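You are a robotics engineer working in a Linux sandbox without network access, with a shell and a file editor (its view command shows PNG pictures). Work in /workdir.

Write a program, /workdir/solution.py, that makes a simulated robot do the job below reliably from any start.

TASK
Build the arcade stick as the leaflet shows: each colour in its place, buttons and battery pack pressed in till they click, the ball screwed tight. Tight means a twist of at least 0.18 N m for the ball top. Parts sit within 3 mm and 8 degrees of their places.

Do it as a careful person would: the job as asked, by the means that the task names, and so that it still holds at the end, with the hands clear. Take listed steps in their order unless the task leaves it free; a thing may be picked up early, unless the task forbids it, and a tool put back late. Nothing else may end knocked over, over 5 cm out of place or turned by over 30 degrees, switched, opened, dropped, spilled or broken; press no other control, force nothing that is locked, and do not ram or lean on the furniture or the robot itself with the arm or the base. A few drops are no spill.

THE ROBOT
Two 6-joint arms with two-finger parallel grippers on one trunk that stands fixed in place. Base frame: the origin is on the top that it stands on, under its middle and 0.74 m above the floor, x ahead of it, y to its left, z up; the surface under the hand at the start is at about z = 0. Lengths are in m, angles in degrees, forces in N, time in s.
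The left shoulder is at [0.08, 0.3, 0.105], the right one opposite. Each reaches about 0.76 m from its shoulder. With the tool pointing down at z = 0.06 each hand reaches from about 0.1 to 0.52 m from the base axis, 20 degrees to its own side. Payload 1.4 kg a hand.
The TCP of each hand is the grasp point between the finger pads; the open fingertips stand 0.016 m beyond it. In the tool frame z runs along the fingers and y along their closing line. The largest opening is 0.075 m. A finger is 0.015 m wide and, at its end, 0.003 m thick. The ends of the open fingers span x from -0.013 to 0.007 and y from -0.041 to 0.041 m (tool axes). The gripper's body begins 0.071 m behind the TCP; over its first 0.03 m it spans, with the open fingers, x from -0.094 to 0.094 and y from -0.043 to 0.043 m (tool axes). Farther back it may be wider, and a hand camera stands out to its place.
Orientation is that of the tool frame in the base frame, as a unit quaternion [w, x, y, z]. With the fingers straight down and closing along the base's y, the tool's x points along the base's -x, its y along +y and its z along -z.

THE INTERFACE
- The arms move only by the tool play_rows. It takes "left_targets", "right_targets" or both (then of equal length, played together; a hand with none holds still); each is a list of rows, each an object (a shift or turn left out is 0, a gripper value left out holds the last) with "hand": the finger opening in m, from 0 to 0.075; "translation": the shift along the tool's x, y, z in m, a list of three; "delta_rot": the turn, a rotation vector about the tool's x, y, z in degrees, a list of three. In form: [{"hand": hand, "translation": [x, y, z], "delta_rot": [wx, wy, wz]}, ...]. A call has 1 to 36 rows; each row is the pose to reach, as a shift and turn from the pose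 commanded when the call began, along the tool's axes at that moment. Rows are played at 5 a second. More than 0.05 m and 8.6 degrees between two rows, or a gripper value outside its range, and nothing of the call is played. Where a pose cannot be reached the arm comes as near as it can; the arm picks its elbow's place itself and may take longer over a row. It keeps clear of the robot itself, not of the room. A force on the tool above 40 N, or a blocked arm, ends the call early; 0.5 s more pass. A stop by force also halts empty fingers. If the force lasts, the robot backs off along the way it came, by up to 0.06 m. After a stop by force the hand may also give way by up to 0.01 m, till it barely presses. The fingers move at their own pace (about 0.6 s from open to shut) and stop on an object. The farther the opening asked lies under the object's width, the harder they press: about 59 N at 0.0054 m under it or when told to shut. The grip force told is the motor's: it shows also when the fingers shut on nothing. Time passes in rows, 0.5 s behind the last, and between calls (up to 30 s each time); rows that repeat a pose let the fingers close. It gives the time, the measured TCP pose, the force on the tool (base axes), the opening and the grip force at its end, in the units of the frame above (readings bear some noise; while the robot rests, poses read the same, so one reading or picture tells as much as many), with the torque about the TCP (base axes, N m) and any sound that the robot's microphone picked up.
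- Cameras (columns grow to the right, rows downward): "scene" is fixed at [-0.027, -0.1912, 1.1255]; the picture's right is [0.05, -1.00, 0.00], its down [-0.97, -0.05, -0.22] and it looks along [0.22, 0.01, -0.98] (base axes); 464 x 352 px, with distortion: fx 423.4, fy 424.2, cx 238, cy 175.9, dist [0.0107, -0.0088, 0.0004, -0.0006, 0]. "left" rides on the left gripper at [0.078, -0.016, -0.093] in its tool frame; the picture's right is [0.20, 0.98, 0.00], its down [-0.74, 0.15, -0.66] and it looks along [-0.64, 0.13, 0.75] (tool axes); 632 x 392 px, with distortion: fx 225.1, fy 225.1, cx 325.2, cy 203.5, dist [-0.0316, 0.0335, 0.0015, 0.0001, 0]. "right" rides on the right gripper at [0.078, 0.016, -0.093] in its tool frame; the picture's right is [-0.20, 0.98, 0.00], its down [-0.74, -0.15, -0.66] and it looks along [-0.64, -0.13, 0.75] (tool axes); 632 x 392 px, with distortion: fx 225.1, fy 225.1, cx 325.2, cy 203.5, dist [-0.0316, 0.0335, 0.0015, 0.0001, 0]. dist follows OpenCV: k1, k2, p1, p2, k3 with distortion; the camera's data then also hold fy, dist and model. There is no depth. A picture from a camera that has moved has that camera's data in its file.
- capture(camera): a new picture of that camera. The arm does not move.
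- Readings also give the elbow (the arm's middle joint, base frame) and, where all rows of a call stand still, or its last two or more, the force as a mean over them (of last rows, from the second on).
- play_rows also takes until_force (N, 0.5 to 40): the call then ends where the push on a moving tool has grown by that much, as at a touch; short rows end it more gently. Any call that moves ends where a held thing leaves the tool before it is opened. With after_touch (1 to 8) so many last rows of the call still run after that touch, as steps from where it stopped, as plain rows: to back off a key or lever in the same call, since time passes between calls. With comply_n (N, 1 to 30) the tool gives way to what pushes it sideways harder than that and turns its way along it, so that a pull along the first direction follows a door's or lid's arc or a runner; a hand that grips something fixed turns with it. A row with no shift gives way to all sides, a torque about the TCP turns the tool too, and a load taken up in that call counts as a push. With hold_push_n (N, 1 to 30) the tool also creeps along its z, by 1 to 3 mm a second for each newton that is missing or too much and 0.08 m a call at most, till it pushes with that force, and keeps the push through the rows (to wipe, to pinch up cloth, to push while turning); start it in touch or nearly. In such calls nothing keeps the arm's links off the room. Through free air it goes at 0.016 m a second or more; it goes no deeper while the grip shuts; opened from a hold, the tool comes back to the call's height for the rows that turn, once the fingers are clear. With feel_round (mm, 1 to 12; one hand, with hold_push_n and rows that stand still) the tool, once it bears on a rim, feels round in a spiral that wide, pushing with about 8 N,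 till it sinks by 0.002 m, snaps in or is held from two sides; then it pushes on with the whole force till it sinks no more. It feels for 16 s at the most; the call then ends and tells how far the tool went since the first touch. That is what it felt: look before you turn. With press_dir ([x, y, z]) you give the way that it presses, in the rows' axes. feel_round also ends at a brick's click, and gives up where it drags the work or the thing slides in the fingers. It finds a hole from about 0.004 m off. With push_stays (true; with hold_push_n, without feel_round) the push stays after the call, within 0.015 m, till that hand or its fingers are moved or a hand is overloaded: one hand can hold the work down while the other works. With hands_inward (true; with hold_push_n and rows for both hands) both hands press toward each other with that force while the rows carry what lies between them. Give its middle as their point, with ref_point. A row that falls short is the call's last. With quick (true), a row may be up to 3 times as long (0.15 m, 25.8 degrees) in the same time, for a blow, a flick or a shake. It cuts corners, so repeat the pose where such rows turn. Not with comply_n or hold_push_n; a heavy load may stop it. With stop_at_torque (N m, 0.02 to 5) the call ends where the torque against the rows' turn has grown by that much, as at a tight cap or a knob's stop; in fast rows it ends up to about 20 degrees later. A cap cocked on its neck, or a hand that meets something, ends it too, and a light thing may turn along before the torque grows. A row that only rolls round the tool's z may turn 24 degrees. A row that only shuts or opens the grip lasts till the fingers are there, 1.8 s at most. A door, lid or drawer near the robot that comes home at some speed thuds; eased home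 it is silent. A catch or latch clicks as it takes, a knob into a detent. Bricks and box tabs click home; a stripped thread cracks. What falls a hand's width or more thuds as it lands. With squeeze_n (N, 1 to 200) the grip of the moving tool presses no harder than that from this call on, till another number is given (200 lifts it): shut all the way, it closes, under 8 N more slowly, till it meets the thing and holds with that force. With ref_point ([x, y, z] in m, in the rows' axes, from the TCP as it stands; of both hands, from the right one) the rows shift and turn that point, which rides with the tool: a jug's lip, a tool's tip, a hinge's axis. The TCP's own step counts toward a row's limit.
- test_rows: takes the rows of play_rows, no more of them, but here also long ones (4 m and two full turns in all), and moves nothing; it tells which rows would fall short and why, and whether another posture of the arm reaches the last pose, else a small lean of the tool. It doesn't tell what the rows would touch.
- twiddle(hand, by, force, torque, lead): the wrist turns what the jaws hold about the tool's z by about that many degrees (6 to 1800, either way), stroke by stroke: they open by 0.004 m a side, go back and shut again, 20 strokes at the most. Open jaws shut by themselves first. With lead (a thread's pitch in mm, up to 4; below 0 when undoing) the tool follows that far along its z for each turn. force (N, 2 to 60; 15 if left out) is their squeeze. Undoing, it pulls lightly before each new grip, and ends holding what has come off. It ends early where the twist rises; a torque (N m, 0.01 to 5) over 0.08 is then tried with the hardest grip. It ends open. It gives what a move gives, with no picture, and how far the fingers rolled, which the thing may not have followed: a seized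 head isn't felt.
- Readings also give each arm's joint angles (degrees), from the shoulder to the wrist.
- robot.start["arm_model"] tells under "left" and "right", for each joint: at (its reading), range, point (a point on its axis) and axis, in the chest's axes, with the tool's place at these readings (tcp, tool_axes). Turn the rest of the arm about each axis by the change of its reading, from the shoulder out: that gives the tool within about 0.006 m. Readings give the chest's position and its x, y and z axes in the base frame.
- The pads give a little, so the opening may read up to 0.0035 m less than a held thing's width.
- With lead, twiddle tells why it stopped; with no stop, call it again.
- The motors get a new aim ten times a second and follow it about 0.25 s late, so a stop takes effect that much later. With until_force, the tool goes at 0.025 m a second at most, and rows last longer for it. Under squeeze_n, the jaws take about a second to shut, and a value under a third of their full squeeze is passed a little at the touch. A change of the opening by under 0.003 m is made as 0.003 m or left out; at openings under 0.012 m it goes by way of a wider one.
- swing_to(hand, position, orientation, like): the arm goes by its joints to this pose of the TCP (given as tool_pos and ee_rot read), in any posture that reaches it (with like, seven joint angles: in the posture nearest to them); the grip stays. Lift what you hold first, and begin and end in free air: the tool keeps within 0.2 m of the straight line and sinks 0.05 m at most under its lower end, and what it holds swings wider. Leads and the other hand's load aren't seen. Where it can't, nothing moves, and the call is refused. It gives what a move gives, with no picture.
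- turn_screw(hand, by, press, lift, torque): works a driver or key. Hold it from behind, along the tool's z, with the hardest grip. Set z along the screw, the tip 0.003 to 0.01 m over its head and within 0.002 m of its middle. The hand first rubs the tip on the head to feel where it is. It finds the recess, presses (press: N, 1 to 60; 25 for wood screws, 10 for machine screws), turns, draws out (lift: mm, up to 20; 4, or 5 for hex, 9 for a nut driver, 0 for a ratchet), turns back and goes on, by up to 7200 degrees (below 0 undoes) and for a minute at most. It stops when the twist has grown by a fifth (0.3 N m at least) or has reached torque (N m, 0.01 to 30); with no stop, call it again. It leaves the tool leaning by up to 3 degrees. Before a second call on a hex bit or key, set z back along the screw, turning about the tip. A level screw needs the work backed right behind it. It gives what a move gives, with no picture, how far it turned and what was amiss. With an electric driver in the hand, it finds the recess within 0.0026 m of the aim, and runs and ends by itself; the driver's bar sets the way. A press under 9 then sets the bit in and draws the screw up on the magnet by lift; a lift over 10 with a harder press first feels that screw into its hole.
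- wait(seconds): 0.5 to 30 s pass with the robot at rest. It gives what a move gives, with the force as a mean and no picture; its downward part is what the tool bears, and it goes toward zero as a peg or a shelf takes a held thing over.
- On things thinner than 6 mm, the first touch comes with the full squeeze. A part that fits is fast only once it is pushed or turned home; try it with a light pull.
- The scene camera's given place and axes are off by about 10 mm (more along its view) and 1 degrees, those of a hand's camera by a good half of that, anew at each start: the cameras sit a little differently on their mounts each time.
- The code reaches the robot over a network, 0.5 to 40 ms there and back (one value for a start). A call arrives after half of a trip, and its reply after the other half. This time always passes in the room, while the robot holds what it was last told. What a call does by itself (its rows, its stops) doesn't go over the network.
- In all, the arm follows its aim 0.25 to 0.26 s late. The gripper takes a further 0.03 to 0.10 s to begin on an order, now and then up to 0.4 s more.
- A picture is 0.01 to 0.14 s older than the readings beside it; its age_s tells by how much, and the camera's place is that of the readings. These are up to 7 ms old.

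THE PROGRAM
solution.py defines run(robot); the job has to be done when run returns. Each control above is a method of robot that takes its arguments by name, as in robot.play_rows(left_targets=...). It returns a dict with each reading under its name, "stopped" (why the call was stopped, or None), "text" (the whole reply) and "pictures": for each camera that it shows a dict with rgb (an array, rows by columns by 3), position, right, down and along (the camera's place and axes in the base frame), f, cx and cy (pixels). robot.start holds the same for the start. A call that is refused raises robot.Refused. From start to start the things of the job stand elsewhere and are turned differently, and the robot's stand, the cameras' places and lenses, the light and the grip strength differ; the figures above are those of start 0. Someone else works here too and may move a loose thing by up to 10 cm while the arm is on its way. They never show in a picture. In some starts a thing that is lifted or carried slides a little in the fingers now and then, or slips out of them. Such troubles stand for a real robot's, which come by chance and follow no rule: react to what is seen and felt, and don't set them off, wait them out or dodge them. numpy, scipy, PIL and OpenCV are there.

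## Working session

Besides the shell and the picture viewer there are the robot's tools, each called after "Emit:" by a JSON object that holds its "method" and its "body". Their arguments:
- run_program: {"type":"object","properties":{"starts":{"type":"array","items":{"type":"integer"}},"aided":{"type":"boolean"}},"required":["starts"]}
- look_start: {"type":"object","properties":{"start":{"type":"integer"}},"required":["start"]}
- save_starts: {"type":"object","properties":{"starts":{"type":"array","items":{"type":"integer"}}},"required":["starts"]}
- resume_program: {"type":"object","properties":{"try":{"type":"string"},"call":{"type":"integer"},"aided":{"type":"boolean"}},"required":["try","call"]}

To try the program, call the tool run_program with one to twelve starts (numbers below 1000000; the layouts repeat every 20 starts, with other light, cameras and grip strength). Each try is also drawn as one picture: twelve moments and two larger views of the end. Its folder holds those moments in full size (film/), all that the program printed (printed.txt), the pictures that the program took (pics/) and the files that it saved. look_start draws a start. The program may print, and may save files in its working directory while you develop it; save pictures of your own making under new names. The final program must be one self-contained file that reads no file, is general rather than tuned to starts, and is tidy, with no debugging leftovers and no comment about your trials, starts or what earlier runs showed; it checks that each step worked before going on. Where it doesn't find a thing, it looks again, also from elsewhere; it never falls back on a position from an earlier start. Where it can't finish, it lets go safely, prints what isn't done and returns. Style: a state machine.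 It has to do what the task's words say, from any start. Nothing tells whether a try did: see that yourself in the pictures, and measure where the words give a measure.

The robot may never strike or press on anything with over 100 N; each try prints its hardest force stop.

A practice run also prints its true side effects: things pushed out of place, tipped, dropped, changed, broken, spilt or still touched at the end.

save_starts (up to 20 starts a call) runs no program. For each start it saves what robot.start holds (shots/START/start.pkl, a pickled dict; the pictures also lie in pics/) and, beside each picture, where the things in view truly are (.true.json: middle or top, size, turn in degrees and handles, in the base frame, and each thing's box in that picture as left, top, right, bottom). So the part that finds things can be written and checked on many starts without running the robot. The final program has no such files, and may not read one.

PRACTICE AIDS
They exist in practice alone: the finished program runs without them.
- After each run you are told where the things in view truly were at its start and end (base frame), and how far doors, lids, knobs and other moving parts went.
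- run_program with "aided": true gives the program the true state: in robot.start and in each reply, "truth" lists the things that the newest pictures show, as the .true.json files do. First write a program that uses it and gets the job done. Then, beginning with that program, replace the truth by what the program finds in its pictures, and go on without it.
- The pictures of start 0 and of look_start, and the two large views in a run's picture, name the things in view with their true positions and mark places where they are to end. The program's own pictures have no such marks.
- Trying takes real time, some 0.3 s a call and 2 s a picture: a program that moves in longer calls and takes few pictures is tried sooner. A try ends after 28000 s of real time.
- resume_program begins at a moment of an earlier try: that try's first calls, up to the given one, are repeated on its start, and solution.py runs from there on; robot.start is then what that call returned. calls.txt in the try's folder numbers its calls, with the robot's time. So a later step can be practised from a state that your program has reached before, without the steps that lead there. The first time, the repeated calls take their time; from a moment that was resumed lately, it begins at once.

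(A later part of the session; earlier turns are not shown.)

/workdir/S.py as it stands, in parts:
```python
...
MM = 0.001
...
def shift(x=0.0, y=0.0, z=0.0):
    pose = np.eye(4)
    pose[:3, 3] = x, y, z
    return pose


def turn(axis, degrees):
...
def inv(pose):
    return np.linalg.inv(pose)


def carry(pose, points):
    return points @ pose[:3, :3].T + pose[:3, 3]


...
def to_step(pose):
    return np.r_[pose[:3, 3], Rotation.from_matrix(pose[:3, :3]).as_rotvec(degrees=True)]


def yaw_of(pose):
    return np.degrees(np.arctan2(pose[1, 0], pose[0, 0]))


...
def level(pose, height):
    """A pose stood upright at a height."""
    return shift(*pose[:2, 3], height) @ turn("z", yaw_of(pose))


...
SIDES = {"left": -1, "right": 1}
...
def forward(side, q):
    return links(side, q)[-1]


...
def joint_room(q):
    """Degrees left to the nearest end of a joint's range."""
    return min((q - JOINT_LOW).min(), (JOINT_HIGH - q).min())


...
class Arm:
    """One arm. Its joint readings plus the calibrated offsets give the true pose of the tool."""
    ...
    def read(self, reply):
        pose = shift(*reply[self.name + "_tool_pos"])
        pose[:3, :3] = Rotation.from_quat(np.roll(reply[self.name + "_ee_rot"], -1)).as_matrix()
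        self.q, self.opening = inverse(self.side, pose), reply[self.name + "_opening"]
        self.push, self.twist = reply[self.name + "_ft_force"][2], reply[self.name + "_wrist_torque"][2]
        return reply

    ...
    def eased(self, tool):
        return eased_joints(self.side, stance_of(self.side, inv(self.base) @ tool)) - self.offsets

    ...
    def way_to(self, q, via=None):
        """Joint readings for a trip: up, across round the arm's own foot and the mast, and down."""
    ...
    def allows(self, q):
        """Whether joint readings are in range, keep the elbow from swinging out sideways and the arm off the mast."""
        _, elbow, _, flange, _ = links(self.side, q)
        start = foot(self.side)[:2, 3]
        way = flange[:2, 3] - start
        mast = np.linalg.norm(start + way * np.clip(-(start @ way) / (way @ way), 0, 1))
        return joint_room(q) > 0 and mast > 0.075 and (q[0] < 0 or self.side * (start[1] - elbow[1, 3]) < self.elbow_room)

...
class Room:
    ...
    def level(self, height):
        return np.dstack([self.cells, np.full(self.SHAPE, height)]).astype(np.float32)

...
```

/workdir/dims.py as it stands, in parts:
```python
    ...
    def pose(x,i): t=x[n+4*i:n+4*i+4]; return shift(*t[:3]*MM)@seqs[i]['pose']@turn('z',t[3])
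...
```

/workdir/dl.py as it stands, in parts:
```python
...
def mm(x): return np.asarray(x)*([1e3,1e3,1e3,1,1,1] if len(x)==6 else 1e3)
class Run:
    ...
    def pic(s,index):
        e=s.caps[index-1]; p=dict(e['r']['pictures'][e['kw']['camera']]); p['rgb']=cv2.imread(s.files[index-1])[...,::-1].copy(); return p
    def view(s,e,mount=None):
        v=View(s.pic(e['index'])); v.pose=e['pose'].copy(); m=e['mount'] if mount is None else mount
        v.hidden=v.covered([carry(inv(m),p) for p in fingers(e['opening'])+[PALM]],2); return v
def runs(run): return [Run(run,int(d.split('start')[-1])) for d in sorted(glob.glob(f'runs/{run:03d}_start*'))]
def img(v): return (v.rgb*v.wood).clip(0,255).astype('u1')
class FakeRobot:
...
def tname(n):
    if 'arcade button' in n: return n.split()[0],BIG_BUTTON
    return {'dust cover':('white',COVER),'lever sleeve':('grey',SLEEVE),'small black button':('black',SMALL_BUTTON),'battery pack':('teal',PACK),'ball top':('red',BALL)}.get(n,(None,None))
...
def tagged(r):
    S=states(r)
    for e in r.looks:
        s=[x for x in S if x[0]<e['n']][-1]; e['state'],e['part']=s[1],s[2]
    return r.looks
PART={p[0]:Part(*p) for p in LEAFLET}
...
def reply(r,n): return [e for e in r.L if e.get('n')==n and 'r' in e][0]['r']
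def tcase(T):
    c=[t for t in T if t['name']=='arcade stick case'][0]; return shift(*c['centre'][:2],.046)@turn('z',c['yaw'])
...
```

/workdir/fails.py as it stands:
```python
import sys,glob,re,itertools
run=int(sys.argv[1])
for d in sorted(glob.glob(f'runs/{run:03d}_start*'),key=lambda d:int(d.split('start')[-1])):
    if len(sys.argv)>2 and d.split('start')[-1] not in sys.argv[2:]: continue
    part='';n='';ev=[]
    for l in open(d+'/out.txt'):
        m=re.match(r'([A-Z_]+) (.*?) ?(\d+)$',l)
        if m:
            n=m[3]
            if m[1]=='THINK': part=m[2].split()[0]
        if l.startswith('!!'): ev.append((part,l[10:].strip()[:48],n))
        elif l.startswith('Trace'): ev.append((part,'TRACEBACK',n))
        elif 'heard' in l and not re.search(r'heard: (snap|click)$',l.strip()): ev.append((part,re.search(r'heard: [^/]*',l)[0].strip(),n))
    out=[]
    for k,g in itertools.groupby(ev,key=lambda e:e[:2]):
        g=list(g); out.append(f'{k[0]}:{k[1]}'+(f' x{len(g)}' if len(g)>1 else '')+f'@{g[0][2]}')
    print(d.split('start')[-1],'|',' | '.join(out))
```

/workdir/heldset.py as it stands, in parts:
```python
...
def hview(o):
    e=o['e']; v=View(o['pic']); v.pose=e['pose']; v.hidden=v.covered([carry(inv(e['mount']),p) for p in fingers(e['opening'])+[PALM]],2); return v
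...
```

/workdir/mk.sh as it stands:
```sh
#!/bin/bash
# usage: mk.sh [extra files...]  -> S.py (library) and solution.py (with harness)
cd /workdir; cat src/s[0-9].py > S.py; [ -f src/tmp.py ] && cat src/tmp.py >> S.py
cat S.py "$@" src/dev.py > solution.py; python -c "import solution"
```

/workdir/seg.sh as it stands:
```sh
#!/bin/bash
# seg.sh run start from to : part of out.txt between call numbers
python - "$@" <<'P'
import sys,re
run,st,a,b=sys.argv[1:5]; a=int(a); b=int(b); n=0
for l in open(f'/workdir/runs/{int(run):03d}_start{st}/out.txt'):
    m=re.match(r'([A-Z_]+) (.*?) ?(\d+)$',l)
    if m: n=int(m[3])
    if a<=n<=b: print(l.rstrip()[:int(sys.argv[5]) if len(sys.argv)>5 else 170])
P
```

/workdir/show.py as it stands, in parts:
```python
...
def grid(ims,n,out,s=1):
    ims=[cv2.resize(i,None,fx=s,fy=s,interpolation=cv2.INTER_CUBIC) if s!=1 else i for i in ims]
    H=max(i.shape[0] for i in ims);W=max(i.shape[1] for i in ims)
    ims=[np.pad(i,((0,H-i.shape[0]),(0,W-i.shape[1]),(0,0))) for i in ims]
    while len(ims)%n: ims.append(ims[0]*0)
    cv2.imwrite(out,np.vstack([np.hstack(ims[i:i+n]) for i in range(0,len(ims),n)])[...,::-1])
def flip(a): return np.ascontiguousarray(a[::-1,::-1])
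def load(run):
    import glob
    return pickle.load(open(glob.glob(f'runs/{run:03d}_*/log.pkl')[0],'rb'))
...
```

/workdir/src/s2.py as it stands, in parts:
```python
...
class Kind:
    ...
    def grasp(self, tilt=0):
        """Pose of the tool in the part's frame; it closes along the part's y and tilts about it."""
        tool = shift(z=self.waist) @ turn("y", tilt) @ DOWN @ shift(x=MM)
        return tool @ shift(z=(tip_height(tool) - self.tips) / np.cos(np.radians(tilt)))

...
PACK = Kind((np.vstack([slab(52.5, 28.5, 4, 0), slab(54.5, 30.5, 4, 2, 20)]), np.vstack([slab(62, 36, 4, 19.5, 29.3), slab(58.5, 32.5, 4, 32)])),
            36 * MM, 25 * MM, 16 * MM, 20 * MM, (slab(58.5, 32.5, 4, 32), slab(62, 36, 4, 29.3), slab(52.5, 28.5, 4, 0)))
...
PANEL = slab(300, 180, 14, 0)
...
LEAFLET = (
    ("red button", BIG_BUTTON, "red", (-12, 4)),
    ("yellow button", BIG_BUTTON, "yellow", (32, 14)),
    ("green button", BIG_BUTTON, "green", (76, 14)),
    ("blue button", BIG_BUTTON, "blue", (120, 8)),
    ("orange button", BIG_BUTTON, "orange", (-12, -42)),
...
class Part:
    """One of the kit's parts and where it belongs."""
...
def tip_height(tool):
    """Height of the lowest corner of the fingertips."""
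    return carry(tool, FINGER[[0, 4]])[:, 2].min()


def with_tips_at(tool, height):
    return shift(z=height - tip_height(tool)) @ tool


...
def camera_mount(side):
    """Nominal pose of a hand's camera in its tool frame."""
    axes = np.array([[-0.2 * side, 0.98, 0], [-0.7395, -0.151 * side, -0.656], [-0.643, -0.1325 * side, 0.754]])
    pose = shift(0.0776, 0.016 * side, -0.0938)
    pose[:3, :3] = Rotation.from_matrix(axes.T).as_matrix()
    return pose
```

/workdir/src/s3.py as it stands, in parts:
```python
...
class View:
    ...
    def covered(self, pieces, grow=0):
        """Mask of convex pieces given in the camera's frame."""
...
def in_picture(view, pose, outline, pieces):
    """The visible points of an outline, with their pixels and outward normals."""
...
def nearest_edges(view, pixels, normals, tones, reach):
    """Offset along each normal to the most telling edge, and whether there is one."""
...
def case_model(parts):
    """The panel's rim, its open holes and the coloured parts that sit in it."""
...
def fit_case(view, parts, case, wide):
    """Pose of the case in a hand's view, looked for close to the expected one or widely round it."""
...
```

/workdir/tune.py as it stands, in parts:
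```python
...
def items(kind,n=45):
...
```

```bash
cd /workdir && python fails.py 13; ls runs/013_start25 runs/013_start25/film; tail -40 runs/013_start25/printed.txt | cut -c1-250; cat show.py ev.py tset.py heldset.py
```

```text
20 | red:stopped in row 6 (right hand): the force on the @93 | red:no click@106 | yellow:heard: snap@144 | green:heard: snap@180 | blue:heard: snap@211 | orange:heard: snap@247 | white:heard: snap@281 | purple:heard: snap@313 | pink:heard: snap@344 | battery:heard: snap@374 | select:heard: snap@410 | start:the case is not made out x8@439 | dust:the case has moved@488 | sleeve:the case has moved x2@526 | sleeve:the case is not made out@549 | sleeve:the case has moved@551 | sleeve:the case is not made out@564 | sleeve:the case has moved x2@566 | sleeve:the case is not made out@589
21 | purple:gone from under the hand@281 | purple:gone from between the fingers@292 | purple:gone from under the hand@305 | purple:gone from between the fingers@317 | purple:gone from under the hand x2@329 | purple:gone from between the fingers@348 | purple:gone from under the hand@358 | battery:the case is not made out x8@415 | sleeve:stopped in row 8 (right hand): the force on the @563 | ball:the case is not made out@604
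22 | yellow:the fingers met something x4@103 | yellow:gone from under the hand@144 | yellow:the fingers met something x2@152 | yellow:gone from under the hand@173 | orange:a row fell short@251 | purple:it does not go in@390 | pink:a row fell short@441 | pink:no way to take it@446 | pink:a row fell short@560 | pink:no way to take it@565 | pink:a row fell short@678 | pink:no way to take it@683 | pink:a row fell short@796 | pink:no way to take it@801 | battery:the case is not made out x8@893 | dust:the case has moved x2@1007 | sleeve:it does not go in x6@1060
24 | green:no clear way x2@143 | battery:no clear way x8@337 | select:no clear way@346 | select:the case is not made out x7@350 | start:no clear way@384 | start:it does not go in x4@391 | start:the case is not made out x2@438 | start:it does not go in@453 | dust:gone from under the hand@463
25 | yellow:a row fell short@125 | white:not the width of the part@272 | white:not where it was@282 | battery:the case is not made out x2@405
27 | yellow:a row fell short x2@115 | green:gone from under the hand@172 | green:not where it was@177 | dust:stopped in row 10 (right hand): the force on the@530
28 | blue:a row fell short@165 | battery:no click@371 | select:the case is not made out x8@404 | dust:gone from between the fingers@480
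32 | white:not where it was@258 | white:the fingers met something x4@272 | white:not made out@334 | battery:it does not go in x2@462 | battery:no click@487 | select:the case is not made out x3@519 | dust:stopped in row 9 (right hand): the force on the @600
34 | yellow:not made out@191 | blue:not made out@264 | purple:not made out@368 | battery:the case is not made out x8@456 | sleeve:not where it was@591 | sleeve:stopped in row 8 (right hand): the force on the @617
35 | battery:the case is not made out x8@364
runs/013_start25:
calls.txt
film
film.png
log.pkl
out.txt
pics
printed.txt
solution.py

runs/013_start25/film:
00_0s.png
01_34s.png
02_78s.png
03_116s.png
04_179s.png
05_250s.png
06_395s.png
07_543s.png
08_670s.png
09_786s.png
10_969s.png
11_1083s.png
The arcade stick is built.
END calls 787 pics 129 real 1258 sim 1082.8

import cv2,numpy as np,pickle,sys
def grid(ims,n,out,s=1):
    ims=[cv2.resize(i,None,fx=s,fy=s,interpolation=cv2.INTER_CUBIC) if s!=1 else i for i in ims]
    H=max(i.shape[0] for i in ims);W=max(i.shape[1] for i in ims)
    ims=[np.pad(i,((0,H-i.shape[0]),(0,W-i.shape[1]),(0,0))) for i in ims]
    while len(ims)%n: ims.append(ims[0]*0)
    cv2.imwrite(out,np.vstack([np.hstack(ims[i:i+n]) for i in range(0,len(ims),n)])[...,::-1])
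def flip(a): return np.ascontiguousarray(a[::-1,::-1])
def load(run):
    import glob
    return pickle.load(open(glob.glob(f'runs/{run:03d}_*/log.pkl')[0],'rb'))
def loads(run,st):
    return pickle.load(open(f'runs/{run:03d}_start{st}/log.pkl','rb'))
def plot(series,xr,yr,title='',size=(250,200),line=False):
    W,H=size; im=np.full((H,W,3),255,'u1'); X=lambda x:int(np.clip((x-xr[0])/(xr[1]-xr[0])*W,-5,W+5)); Y=lambda y:int(np.clip((yr[1]-y)/(yr[1]-yr[0])*H,-5,H+5))
    step=10**np.floor(np.log10((yr[1]-yr[0])/2)); step=step/2 if (yr[1]-yr[0])/step<4 else step
    for y in np.arange(np.ceil(yr[0]/step),yr[1]/step)*step: cv2.line(im,(0,Y(y)),(W,Y(y)),(200,200,200) if abs(y)>1e-9 else (0,0,0)); cv2.putText(im,'%g'%round(y,4),(2,Y(y)),0,.3,(0,0,0))
    cv2.line(im,(X(0),0),(X(0),H),(0,0,0)); cv2.rectangle(im,(0,0),(W-1,H-1),(0,0,0)); cv2.putText(im,title,(30,12),0,.4,(0,0,0))
    for s,c in zip(series,[(0,0,255),(255,0,0),(0,160,0),(200,0,200),(0,180,180),(200,140,0)]*5):
        for i,(x,y) in enumerate(s):
            cv2.circle(im,(X(x),Y(y)),1,c,-1)
            if line and i: cv2.line(im,(X(s[i-1][0]),Y(s[i-1][1])),(X(x),Y(y)),c)
    return im
from tset import *
import collections,sys,time
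from multiprocessing import Pool
T=pickle.load(open(sys.argv[1] if len(sys.argv)>1 else 'table.pkl','rb'))
ALL={(p.kind,p.colour) for p in PART.values()}
def one(i):
    o=T[i]; v=tview(o); cm=v.covered([carry(inv(v.pose)@o['case'],CASE_BODY)],2)>0; L=loose(o); t0=time.time(); F=detect(v,ALL,cm); out=[]; used=set()
    for name,col,k,p in L:
        P=inv(v.pose)@p; d=np.linalg.norm(P[:3,3]); m=v.covered([carry(P,q) for q in k.pieces],6)>0
        f=[j for j,r in enumerate(F) if apart(r[0].pose,p)<.03 and family(r[0].colour)==family(col)]; used|=set(f)
        if d>.36 or P[2,3]<.03 or not m.any() or m[[0,-1]].any() or m[:,[0,-1]].any() or (cm|(v.hidden>0))[m].mean()>.1: continue
        r=F[f[0]] if f else []; own=max([s.score for s in r if s.kind is k and s.colour==col],default=0); oth=max([s.score for s in r if not(s.kind is k and s.colour==col)],default=0)
        out.append((col+NAME[k],i,d,own,oth,apart(r[0].pose,p) if r else np.nan))
    return out,[(r[0].colour+NAME[r[0].kind],i,o['st'],o['e']['n'],round(r[0].score,2),mm(r[0].pose[:2,3]).round()) for j,r in enumerate(F) if j not in used],time.time()-t0
if __name__=='__main__':
    R=Pool(2).map(one,range(len(T))); D=collections.defaultdict(list)
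    for a,_,_ in R:
        for x in a: D[x[0]].append(x[1:])
    for k,a in sorted(D.items()):
        a=np.array(a); near=a[a[:,1]<.21]; print('%-12s'%k,len(a),'found %.2f'%(a[:,2]>0).mean(),'wrong',(a[:,3]>a[:,2]).sum(),'own',np.percentile(a[a[:,2]>0,2],[5,50]),'margin',np.percentile((a[:,2]-a[:,3])[a[:,2]>0],[5,50]),'| near',len(near),'miss',near[near[:,2]<=near[:,3],0].astype(int)[:8],'err',np.nanpercentile(a[:,4],[50,95])*1e3)
    fp=[x for _,b,_ in R for x in b]; print('false',len(fp),fp[:14]); print('time',np.mean([r[2] for r in R]))
from heldset import *
def frame_fix(r):
    L=[l for l in open(r.dir+'/out.txt') if l.startswith('overview')]; x=[float(a) for a in L[1].replace('[',' ').replace(']',' ').split()[1:4]]
    return tcase(r.L[0]['truth'])@inv(shift(x[0]*MM,x[1]*MM,.046)@turn('z',x[2]))
def tset(run):
    out=[]
    for r in runs(run):
        fix=frame_fix(r); n0=[s[0] for s in states(r) if s[1]=='SURVEY'][0]
        for e in tagged(r):
            if e['n']<n0 or e['who'] not in('visit','approach','straddle','take','lost'): continue
            if e['who']!='visit' and sum(o['st']==r.st and o['e']['part']==e['part'] and o['e']['who']==e['who'] for o in out)>=2: continue
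            e=dict(e); e['pose']=fix@e['pose']; out.append(dict(st=r.st,run=run,e=e,pic=r.pic(e['index']),case=tcase(e['truth']) if any(t['name']=='arcade stick case' for t in e['truth']) else tcase(r.L[0]['truth'])))
    return out
def loose(o): return [(t['name'],*tname(t['name']),shift(*t['centre'][:2])@turn('z',t['yaw'])) for t in o['e']['truth'] if tname(t['name'])[0] and t['centre'][2]<.02 and t['tilt']<5]
def tview(o):
    v=hview(o); v.wood0=v.wood; p=o['e']['wood']
    if p is not None: v.rgb=v.rgb*v.wood/p; v.wood=p
    return v
NAME={BIG_BUTTON:'btn',SMALL_BUTTON:'small',PACK:'pack',COVER:'cover',SLEEVE:'sleeve',BALL:'ball'}
if __name__=='__main__':
    T=tset(13); pickle.dump(T,open('table.pkl','wb')); print(len(T))
from dl import *
def heldset(run):
    out=[]
    for r in runs(run):
        placed=set(); S=states(r)
        for e in tagged(r):
            if e['who']!='look_at_case' or e['state'] not in('BRING','ALIGN'): continue
            T=e['truth']; t=tpart(T,e['part'])
            if t is None or t['centre'][2]<.05 or not any(x['name']=='arcade stick case' for x in T): continue
            if e['part'] in('select button','start button') and e['opening']>.03: continue
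            if sum(o['st']==r.st and o['part']==e['part'] for o in out)>=2: continue
            case=tcase(T); parts=[Part(*p) for p in LEAFLET]
            for p in parts:
                p.placed=any(np.linalg.norm(np.array(x['centre'])-(case@p.home@shift(z=p.kind.height/2))[:3,3])<.004 for x in T)
            v=r.view(e); kind=PART[e['part']].kind; h0=v.hidden.copy()
            tool=e['pose']@inv(e['mount'])
            v.hidden|=v.covered([carry(inv(e['pose'])@shift(*tool[:3,3]-[0,0,kind.waist+.004]),q*[1.25,1.25,1.2]) for q in kind.pieces],4) if kind is not PACK else 0
            L=[l for l in open(r.dir+'/out.txt') if l.startswith('overview')][0]; x=[float(a) for a in L.replace('[',' ').replace(']',' ').split()[1:4]]
            guess=shift(x[0]*MM,x[1]*MM,.046)@turn('z',x[2])
            f=fit_case(v,parts,guess,False)
            if f.share<.7: f=fit_case(v,parts,guess,True)
            v.hidden=h0
            if f.share<.7 or f.hits<90: continue
            P=f.pose@inv(case)@shift(*t['centre'])@shift(z=-kind.height/2)
            # part frame with y along the closing line
            y=inv(e['mount'])[:3,1]; z=P[:3,2]; xx=np.cross(y,z); xx/=np.linalg.norm(xx); P[:3,0]=xx; P[:3,1]=np.cross(z,xx)
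            out.append(dict(st=r.st,part=e['part'],e={k:w for k,w in e.items() if k!='truth'},P=P,tilt=t['tilt'],pic=r.pic(e['index']),case=f.pose,state=e['state']))
    return out
def hview(o):
    e=o['e']; v=View(o['pic']); v.pose=e['pose']; v.hidden=v.covered([carry(inv(e['mount']),p) for p in fingers(e['opening'])+[PALM]],2); return v
if __name__=='__main__':
    H=heldset(13); pickle.dump(H,open('held.pkl','wb')); print(len(H))
```

View /workdir/start0/pics/000_scene.png

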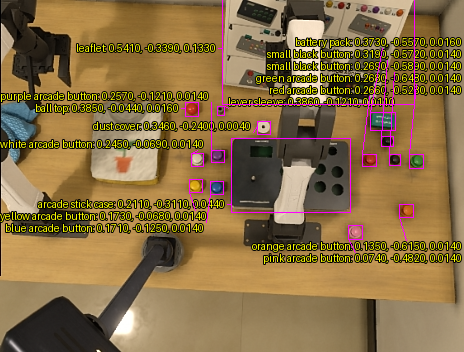

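```bash
cd /workdir && ./mk.sh && cat > cs.py <<'E'
from dl import *
def caseset(run):
    out=[]
    for r in runs(run):
        L=open(r.dir+'/out.txt').read()
        fixl=[l for l in L.split('\n') if l.startswith('overview')][1]; x=[float(a) for a in fixl.replace('[',' ').replace(']',' ').split()[1:4]]
        guess=shift(x[0]*MM,x[1]*MM,.046)@turn('z',x[2]); c0=tcase(r.L[0]['truth'])
        for e in tagged(r):
            if not(e['who']=='look_at_case' or e['state']=='CALIBRATE'): continue
            T=e['truth']
            if not any(x['name']=='arcade stick case' for x in T): continue
            if e['state']!='CALIBRATE' and sum(o['st']==r.st and o['part']==e['part'] and o['state']==e['state'] for o in out)>=2: continue
            case=tcase(T); 
            placed=[any(np.linalg.norm(np.array(x['centre'])-(case@p.home@shift(z=p.kind.height/2))[:3,3])<.006 and tname(x['name'])[1] is p.kind for x in T) for p in PART.values()]
            out.append(dict(st=r.st,part=e['part'],state=e['state'],e={k:w for k,w in e.items()},pic=r.pic(e['index']),placed=placed,guess=guess@inv(c0)@case,case=case))
    return out
if __name__=='__main__':
    C=caseset(int(sys.argv[1])); pickle.dump(C,open('case.pkl','wb')); print(len(C))
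E
python cs.py 13
cat > cv.py <<'E'
from heldset import *
C=pickle.load(open('case.pkl','rb'))
def setup(o):
    v=hview(o); parts=[Part(*p) for p in LEAFLET]; e=o['e']
    for p,x in zip(parts,o['placed']): p.placed=x
    if o['state'] in('BRING','ALIGN'):
        k=PART[o['part']].kind; v.hidden|=v.covered([carry(inv(e['mount'])@inv(k.grasp(0)),q) for q in k.pieces],4)
    return v,parts
def draw(v,parts,f,txt):
    im=((img(v)/255.)**(1/1.5)*255).astype('u1'); ol,px,nr=in_picture(v,f.pose,*case_model(parts)(f.pose)); off,ok=nearest_edges(v,px,nr,ol[:,3],2)
    im=cv2.resize(im,None,fx=1.5,fy=1.5)
    for p,a,b in zip(px,off,ok): cv2.circle(im,tuple(np.round((p+.5)*1.5-.5).astype(int)),1,(0,255,0) if b and abs(a)<.9 else (255,0,0),-1)
    im=flip(im); cv2.putText(im,txt,(5,15),0,.5,(0,255,255)); return im
def one(i):
    o=C[i]; v,parts=setup(o); f=fit_case(v,parts,o['guess'],o['state']=='CALIBRATE'); return f
if __name__=='__main__':
    from multiprocessing import Pool
    F=Pool(2).map(one,range(len(C))); pickle.dump(F,open('casefits.pkl','wb'))
    for i,(o,f) in enumerate(zip(C,F)):
        if f.share<.72: print(i,o['st'],o['e']['n'],o['e']['h'],o['state'],o['part'],f.hits,round(f.share,2),mm(to_step(inv(o['guess'])@o['e']['pose']@f.pose)).round(1))
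    print(np.percentile([f.share for f in F],[1,5,25,50,75]))
E
time python cv.py
```

```text
510
32 20 370 right ALIGN battery pack 99 0.72 [-1.  -0.8 -1.6 -0.1  0.6 -0.2]
221 25 407 right ALIGN battery pack 102 0.69 [-0.8 -1.2 -0.8 -0.4  0.1 -0.1]
223 25 412 right ALIGN battery pack 103 0.72 [-1.4 -0.9 -0.8 -0.4  0.1  0.1]
322 28 372 right PRESS battery pack 135 0.71 [-1.  -0.5 -1.5 -1.2 -0.3 -0.1]
337 32 30 left CALIBRATE  57 0.45 [-16.7 -13.  -16.7   0.6   0.1  -0.3]
342 32 49 left CALIBRATE  60 0.47 [-13.1 -15.5 -15.5   1.7  -1.8   0.6]
365 32 365 right PRESS white button 199 0.71 [ 0.3  0.6  0.3 -0.  -0.3  0. ]
375 32 488 right PRESS battery pack 138 0.72 [-0.4 -0.1  0.6 -0.4 -0.  -0.2]
[0.72 0.77 0.85 0.89 0.94]
real	0m36.428s
user	1m4.185s
sys	0m3.708s
```

```bash
cd /workdir && cat > t.py <<'E'
from cv import *
F=pickle.load(open('casefits.pkl','rb')); ims=[]
idx=[221,337,365]+[i for i,o in enumerate(C) if o['st']==20 and o['part']=='sleeve'][:1]
for i in idx:
    o=C[i]; v,parts=setup(o); ims.append(draw(v,parts,F[i],f"{i} {o['st']} {o['state']} {o['part']} {F[i].hits} {F[i].share:.2f}"))
grid(ims,2,'v/a.png')
for i,o in enumerate(C):
    if o['st']==34 and o['state']=='CALIBRATE': print(i,o['e']['h'],o['e']['n'],F[i].hits,round(F[i].share,2),mm(to_step(inv(o['guess'])@o['e']['pose']@F[i].pose)).round(1))
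E
python t.py; ./seg.sh 13 34 0 130 | grep -v "stops so far" | head -40
```

```text
392 left 26 67 1.0 [-27.9  -6.2   2.1  -1.   -0.3  -1.4]
393 left 29 29 0.91 [-26.8  -3.7   2.3  -0.6  -0.9  -1.3]
394 left 32 72 0.99 [-28.8  -4.2   2.8  -1.1  -0.4  -1.2]
395 left 35 29 0.91 [-27.8  -2.1   1.8  -0.6  -0.6  -1.2]
396 left 38 71 1.0 [-28.8  -4.2   2.3  -1.1  -0.2  -1.1]
397 left 41 30 0.94 [-27.2  -3.9   3.   -0.7  -1.   -1.4]
398 left 44 72 1.0 [-28.   -5.4   2.4  -1.1  -0.2  -1.3]
399 left 47 27 0.87 [-27.3  -3.6   1.8  -0.5  -0.8  -1.4]
400 left 58 69 1.0 [-27.9  -5.9   2.4  -1.2  -0.2  -1.3]
401 left 61 27 0.87 [-27.4  -4.4   1.3  -0.6  -0.6  -1.5]
402 left 64 73 1.0 [-28.6  -4.    3.3  -1.1  -0.3  -1.2]
403 left 67 29 0.91 [-27.4  -3.5   2.9  -0.6  -0.9  -1.4]
404 left 70 73 1.0 [-28.7  -4.2   3.   -1.1  -0.4  -1.2]
405 left 73 28 0.9 [-27.2  -4.1   1.   -0.   -0.6  -1.5]
406 left 76 73 1.0 [-28.1  -5.7   2.9  -1.2  -0.4  -1.4]
407 left 79 29 0.91 [-27.8  -3.9   1.4  -0.3  -0.6  -1.5]
408 left 90 69 1.0 [-28.3  -6.4   2.1  -1.2  -0.1  -1.4]
409 left 93 27 0.87 [-27.3  -4.    0.9  -0.3  -0.4  -1.5]
410 left 96 72 1.0 [-27.7  -5.9   3.2  -1.2  -0.4  -1.4]
411 left 99 29 0.91 [-27.4  -4.2   0.8  -0.2  -0.5  -1.5]
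412 left 102 71 1.0 [-28.8  -3.5   2.5  -1.2  -0.2  -1.1]
413 left 105 29 0.88 [-27.1  -3.8   1.2  -0.4  -0.4  -1.3]
414 left 108 72 1.0 [-28.4  -5.6   2.5  -1.2  -0.2  -1.4]
415 left 111 27 0.87 [-27.5  -3.7   2.   -0.5  -0.7  -1.4]
416 right 122 313 0.93 [-30.3  -3.6  -2.2   0.1   1.9  -0.5]
417 right 125 306 0.98 [ 0.6 -1.5  0.4 -0.4 -0.2 -0.3]
418 right 128 336 0.98 [ 2.8  0.3 -0.9  0.1 -0.3 -0. ]
419 right 131 283 0.92 [-1.9  1.4 -0.1 -0.1  0.3  0.3]
PREPARE  0
overview [ 230.36 -240.42] -90.2 266 0.72
overview [ 230.46 -240.37] -90.2 256 0.73
elbow room [0.06, np.float64(0.29499999999999993)]
CALIBRATE  21
overview [ 230.46 -240.41] -90.2 258 0.73
overview [ 230.45 -240.34] -90.2 260 0.73
overview [ 230.45 -240.33] -90.2 260 0.74
cal left 0 [0. 0. 0.] [0. 0. 0. 0. 0. 0.]
overview [ 230.45 -240.33] -90.2 261 0.74
cal right 4 [  7.47 -23.    -1.43] [ 0.79 -0.46  0.07  1.24  1.26  0.27]
END calls 858 pics 157 real 1420 sim 1247.9
```

View /workdir/v/a.png

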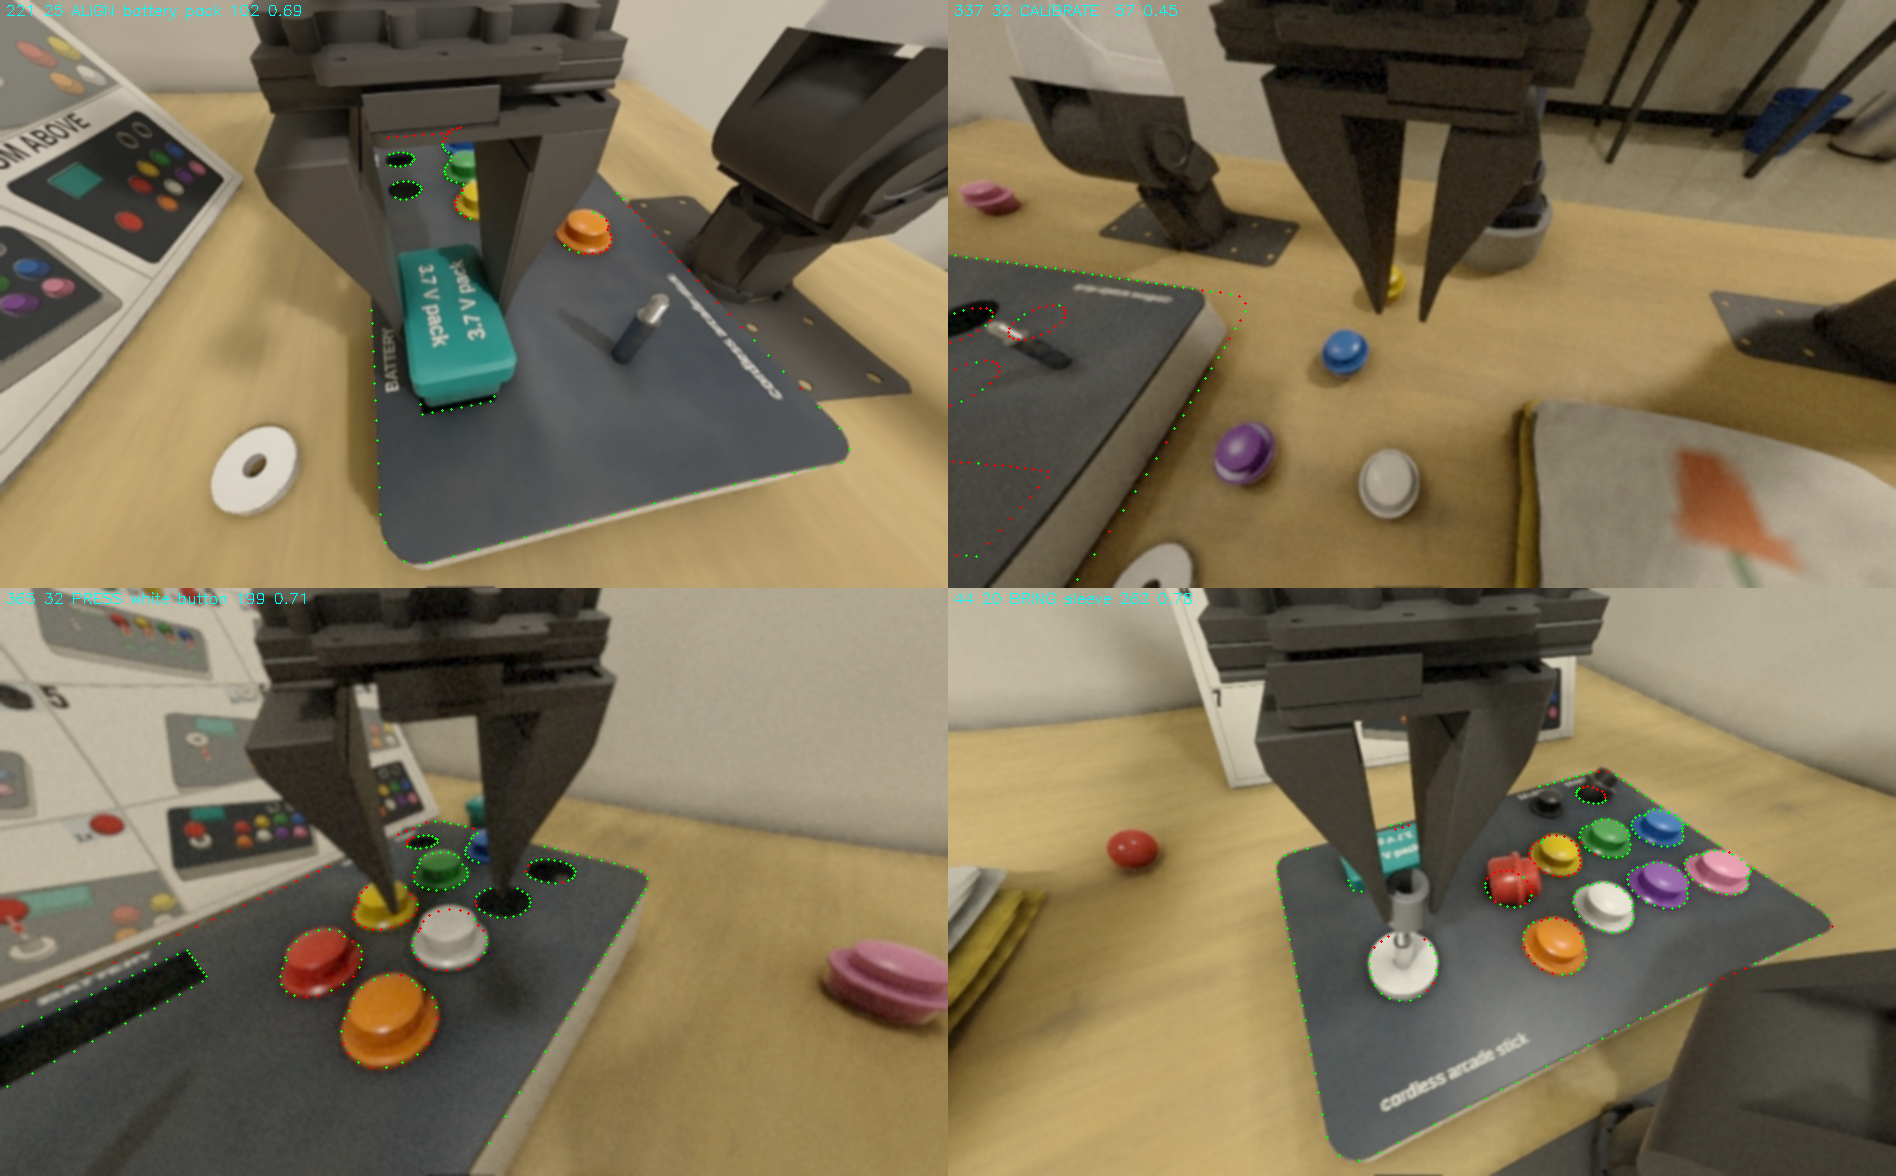

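```bash
cd /workdir && python - <<'E'
from dl import *
r=Run(13,34); tagged(r)
ims=[]
for n in (26,29):
    e=[e for e in r.looks if e['n']>=n][0]; ims.append(flip(img(r.view(e)))); print(e['q'],mm(e['pose'][:3,3]))
im=cv2.imread(r.dir+'/pics/000_scene.png')[...,::-1]; ims.append(im)
grid(ims,2,'v/b.png')
E
```

```text
[44.91 34.08 55.44 84.45 89.97 35.26] [245.71   1.88 221.5 ]
[ 45.2   33.89  56.38  83.85  90.21 104.89] [ 315.59 -112.67  232.04]
```

```bash
cd /workdir && cat > t.py <<'E'
from cv import *
F=pickle.load(open('casefits.pkl','rb'))
def two(i):
    rng=np.random.default_rng(i); o=C[i]; v,parts=setup(o); true=v.pose@F[i].pose; out=[]
    for k in range(3):
        a=rng.uniform(0,7); d=rng.uniform(.012,.1); g=true@shift(d*np.cos(a),d*np.sin(a))@turn('z',rng.uniform(-10,10))
        for wide in ((False,True) if k==0 else (False,)):
            f=fit_case(v,parts,g,wide); err=np.abs(carry(v.pose@f.pose,PANEL)-carry(true,PANEL)).max()
            out.append((wide,err,f.hits,f.share,d,i))
    return out
from multiprocessing import Pool
R=np.array(sum(Pool(2).map(two,[i for i in range(len(C)) if F[i].share>.6]),[]))
for w in (0,1):
    a=R[(R[:,0]==w)]; bad=a[a[:,1]>.006]; print('wide',w,len(a),'bad',len(bad),'share pct',np.percentile(bad[:,3],[50,90,99,100])); print(bad[np.argsort(-bad[:,3])[:12]][:,1:]*[1e3,1,1,1e3,1])
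E
time python t.py
```

```text
wide 0 1524 bad 1500 share pct [0.15 0.26 0.44 0.67]
[[  7.78  48.     0.67  13.09 394.  ]
 [ 75.11   8.     0.62  74.57 399.  ]
 [ 23.45 178.     0.55  16.99 189.  ]
 [ 24.35  24.     0.55  30.82 408.  ]
 [ 61.67  22.     0.54  33.39 239.  ]
 [ 15.03  46.     0.53  17.69 338.  ]
 [ 49.76  26.     0.53  53.15 408.  ]
 [ 23.98 156.     0.53  22.49 190.  ]
 [ 11.67  38.     0.52  15.56 398.  ]
 [  8.32 150.     0.49  13.6  284.  ]
 [  8.18 149.     0.48  12.38 162.  ]
 [ 46.33  99.     0.48  53.21  57.  ]]
wide 1 508 bad 134 share pct [0.29 0.45 0.91 0.94]
[[  8.36  29.     0.94  36.92 393.  ]
 [ 12.33  29.     0.91  34.56 407.  ]
 [  9.18  29.     0.91  91.24 411.  ]
 [  9.8   29.     0.91  68.81 395.  ]
 [ 73.92   7.     0.7   76.35 415.  ]
 [ 81.29  51.     0.66  95.87 338.  ]
 [ 19.04  44.     0.56  81.16 124.  ]
 [ 32.85  40.     0.53  82.8  494.  ]
 [ 29.02  42.     0.53  94.87 126.  ]
 [ 47.3  161.     0.5   97.96 143.  ]
 [ 35.31  20.     0.49  94.5  403.  ]
 [ 44.33 130.     0.46  91.93 468.  ]]
real	3m9.704s
user	5m32.936s
sys	0m21.069s
```

```bash
cd /workdir && for a in "25 118 126" "27 108 122" "28 158 166" "22 245 252" "22 436 446" "24 138 146" "24 330 340"; do echo "== $a"; ./seg.sh 13 $a 330 | grep -v "stops so far" | head -12; done
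```

```text
== 25 118 126
THINK yellow button 119
  plan right tilt 0 costs 3.8 2.5 yaws 50 -56
APPROACH  121
   locate [0.85 0.   0.  ] [74, 9, 8] [1.39 1.13 0.  ]
STRADDLE  125
   locate [0.79 0.3  0.38] [68, 26, 34] [ 0.5  -0.38 -0.  ]
   [128 play_rows] right hand out of reach, approached as far as the arm can: row 8 (row 8: the arm would meet the robot's body; short by 0.007 m and 0.0 degrees)
!! FAILED a row fell short
== 27 108 122
CHOOSE  110
THINK yellow button 110
  plan right tilt 0 costs 1.4 2.7 yaws 20 101
APPROACH  112
   locate [0.78 0.35 0.14] [68, 31, 14] [-0.59  2.66  0.01]
STRADDLE  115
   locate [0.92 0.17 0.18] [78, 14, 15] [0.79 0.08 0.01]
   [119 play_rows] right hand out of reach, approached as far as the arm can: row 8 (row 8: the arm would meet the robot's body; short by 0.007 m and 0.0 degrees)
!! FAILED a row fell short
RECOVER  120
THINK yellow button 121
  plan right tilt 0 costs 1.3 2.7 yaws 20 101
== 28 158 166
CHOOSE  160
THINK blue button 160
  plan right tilt 0 costs 2.7 2.4 yaws 20 -103
APPROACH  162
   locate [0.87 0.32 0.1 ] [77, 30, 11] [ 0.41  0.29 -0.01]
STRADDLE  165
   locate [0.75 0.14 0.24] [64, 12, 20] [ 0.85 -0.14 -0.01]
   [168 play_rows] right hand out of reach, approached as far as the arm can: row 6 (row 6: the arm would meet the robot's body; short by 0.006 m and 0.0 degrees)
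!! FAILED a row fell short
== 22 245 252
CHOOSE  246
THINK orange button 246
  plan right tilt 0 costs 8.5 1.1 yaws 10 6
APPROACH  248
   locate [0.73 0.   0.07] [64, 9, 11] [0.36 2.25 0.  ]
STRADDLE  251
   [252 play_rows] right hand out of reach, approached as far as the arm can: row 1 (row 1: the arm would meet the robot's body; short by 0.003 m and 0.0 degrees)
!! FAILED a row fell short
RECOVER  252
== 22 436 446
APPROACH  441
   [444 play_rows] right hand out of reach, approached as far as the arm can: row 23 (row 23: the arm would meet the robot's body; short by 0.01 m and 0.0 degrees)
!! FAILED a row fell short
RECOVER  445
THINK pink button 446
!! FAILED no way to take it
== 24 138 146
BRING  143
!! FAILED no clear way
RECOVER  143
BRING  144
!! FAILED no clear way
RECOVER  144
BRING  145
   held [-1.24  0.21  0.2  -0.02 -0.   -0.01] 42 0.93
   case [0.86 1.56 0.22 0.16 0.2  0.05] 294 0.99 [0.09 0.11 0.16]
== 24 330 340
TAKE  331
   locate [0.58 0.25 0.22] [67, 25, 23] [ 0.83  2.27 -0.08]
   take [-1.88  1.41 -1.26  0.   -0.07  0.49] opening 35.9
BRING  337
!! FAILED no clear way
RECOVER  337
BRING  338
!! FAILED no clear way
RECOVER  338
BRING  339
!! FAILED no clear way
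RECOVER  339
```

```bash
cd /workdir && cat > t.py <<'E'
from dl import *
for st,n in ((25,128),(27,119),(28,168),(22,252),(22,444)):
    r=Run(13,st); e=[e for e in r.L if e['call']=='follow' and e['n']>=n][0]; s=SIDES[e['h']]
    rp=reply(r,n); T=forward(s,e['goal']); print(st,n,e['who'],'goal',mm(T[:3,3]),'tips',mm([tip_height(T)]),'yaw',yaw_of(T).round(),'q',e['goal'],'now',mm(forward(s,e['q'])[:3,3]),rp[e['h']+'_ft_force'],rp[e['h']+'_opening'], 'cam',mm((T@camera_mount(s))[:3,3]))
r=Run(13,24)
for n in (142,143,336,337):
    for e in r.L:
        if e.get('n')==n and 'q' in e: print(n,e['call'],e['q'],mm(forward(1,e['q'])[:3,3]))
print(tcase(r.L[0]['truth'])[:3,3],yaw_of(tcase(r.L[0]['truth'])))
E
python t.py; ./seg.sh 13 24 128 146 | grep -v "stops so"|head; ./seg.sh 13 24 320 334 | grep -v "stops so"|head; grep -c . runs/013_start24/out.txt; grep "elbow\|^cal" runs/013_start24/out.txt
```

```text
25 128 touch goal [ 90.39 -14.68   8.37] tips [-8.21] yaw -130.0 q [ 80.74  12.49 117.38  45.22  92.17  30.37] now [ 88.9 -15.   20.6] [-0.1, -0.1, 4.4] 0.048 cam [ 23.87 -71.22  94.72]
27 119 touch goal [ 61.76 -66.11   9.32] tips [-6.74] yaw -162.0 q [ 79.64  -0.13 132.08  45.76  89.42  61.47] now [ 62.  -68.1  22.2] [1.2, 0.1, 8.5] 0.0481 cam [-16.71 -78.98 102.88]
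28 168 touch goal [  63.43 -142.66   10.28] tips [-5.91] yaw -161.0 q [ 74.96 -19.87 147.44  48.58  89.67  56.22] now [  63.1 -140.6   30.3] [0.0, 0.5, 1.3] 0.0483 cam [ -16.31 -158.62  102.28]
22 252 straddle goal [ 109.05 -418.46   47.41] tips [31.37] yaw -170.0 q [-50.95 -27.24 142.84  64.87  89.31 -61.18] now [ 106.1 -420.2   61.1] [-0.5, -0.7, 0.6] 0.0481 cam [  29.45 -417.81  140.9 ]
22 444 approach goal [ 130.7  -362.16   70.93] tips [54.25] yaw 90.0 q [-62.8  -22.72 137.78  74.39  84.88  26.62] now [ 130.4 -362.3   77.4] [0.9, 0.2, 1.2] 0.0481 cam [ 146.02 -303.35  177.62]
143 follow [-51.46  27.25  84.59  71.56  90.2  -50.88] [ 250.1 -594.4   66.2]
337 follow [-23.88  15.74  98.    59.5  107.55  58.58] [ 370.6 -453.2   70.5]
[ 0.23 -0.33  0.05] -91.0
APPROACH  129
   locate [0.86 0.17 0.  ] [78, 15, 9] [ 0.91 -1.1  -0.01]
STRADDLE  133
   locate [0.66 0.19 0.22] [55, 16, 18] [ 1.11  0.64 -0.02]
   table 1.8 push 7.6
TAKE  136
   locate [0.46 0.22 0.51] [36, 13, 39] [-1.85  0.36 -0.02]
   take [-1.21 -0.25  1.43 -0.27 -0.29 -0.1 ] opening 32.8
BRING  143
!! FAILED no clear way
CHOOSE  321
THINK battery pack 321
  plan right tilt -20 costs 1.3 5.5 yaws -83 -90
APPROACH  323
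   locate [0.7  0.26 0.51] [85, 33, 61] [-4.39 -1.96 -0.04]
STRADDLE  326
   locate [0.72 0.27 0.69] [90, 31, 86] [-0.68 -1.88 -0.06]
   table 1.0 push 9.9
TAKE  331
   locate [0.58 0.25 0.22] [67, 25, 23] [ 0.83  2.27 -0.08]
593
elbow room [np.float64(0.21500000000000008), np.float64(0.365)]
cal left 4 [26.55 -0.99 -0.74] [ 0.12  0.46  0.38  2.51 -1.47 -0.33]
cal right 4 [ 6.99 -8.38  0.6 ] [ 1.   -0.23 -0.37 -2.25 -0.13  0.33]
```

```bash
cd /workdir && grep -n "plan " runs/013_start24/out.txt | head -4; grep -n "^overview" runs/013_start24/out.txt | head -3; cat > t.py <<'E'
from dl import *
r=Run(13,24); a=Arm(FakeRobot(24),'right'); a.base=shift(.007,-.0084,.0006); a.offsets=np.array([ 1.,-0.23,-0.37,-2.25,-0.13,0.33]); a.elbow_room=.365
L=[l for l in open(r.dir+'/out.txt') if l.startswith('overview')]; x=[float(a) for a in L[1].replace('[',' ').replace(']',' ').split()[1:4]]; case=shift(x[0]*MM,x[1]*MM,.046)@turn('z',x[2])
a.q=np.array([-23.88,15.74,98.,59.5,107.55,58.58]); p=PART['battery pack']
tgt=level(case@p.home,0); tool=with_tips_at(tgt@PACK.grasp(-20),.046+.054+.016)
for q in a.way_to(a.eased(tool)): print(q,round(joint_room(q),1),a.allows(q))
E
python t.py
```

```text
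13:  plan right tilt 0 costs 1.0 0.0 yaws -80 -10
39:  plan right tilt 0 costs 0.8 2.3 yaws 10 -50
64:  plan right tilt 0 costs 0.6 1.8 yaws 0 80
96:  plan right tilt 0 costs 0.6 2.5 yaws 20 -100
2:overview [ 247.07 -338.86] -89.6 151 0.76
3:overview [ 246.44 -339.01] -90.1 71 0.8
6:overview [ 246.35 -338.9 ] -90.1 70 0.8
[-23.88  15.44  96.19  61.61 107.55  58.58] 25.4 True
[-23.88  15.02  91.45  66.77 107.55  58.58] 20.2 True
[-23.88  15.07  86.14  72.03 107.55  58.58] 15.0 True
[-23.88  15.23  83.76  74.25 107.55  58.58] 12.7 True
[-23.38  14.58  84.56  74.4  107.59  59.54] 12.6 True
[-21.86  12.74  86.82  74.88 107.7   62.33] 12.1 True
[-19.3    9.99  90.07  75.79 107.87  66.74] 11.2 True
[-15.68   6.74  93.74  77.17 108.09  72.41] 9.8 True
[-11.05   3.45  97.28  78.98 108.34  78.87] 8.0 True
[ -5.63   0.53 100.27  81.06 108.6   85.6 ] 5.9 True
[  0.16  -1.69 102.47  83.15 108.85  92.06] 3.9 True
[  5.66  -3.13 103.85  85.01 109.08  97.72] 2.0 True
[ 10.19  -3.88 104.57  86.44 109.25 102.13] 0.6 True
[ 13.16  -4.45 105.1   86.38 109.36 104.93] 0.6 True
[ 14.19  -4.52 105.17  86.68 109.39 105.89] 0.3 True
[ 14.19  -4.28 105.72  86.89 109.39 105.89] 0.1 True
[ 14.19  -4.31 106.49  86.15 109.39 105.89] 0.8 True
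[ 14.19  -4.31 106.49  86.15 109.39 105.89] 0.8 True
```

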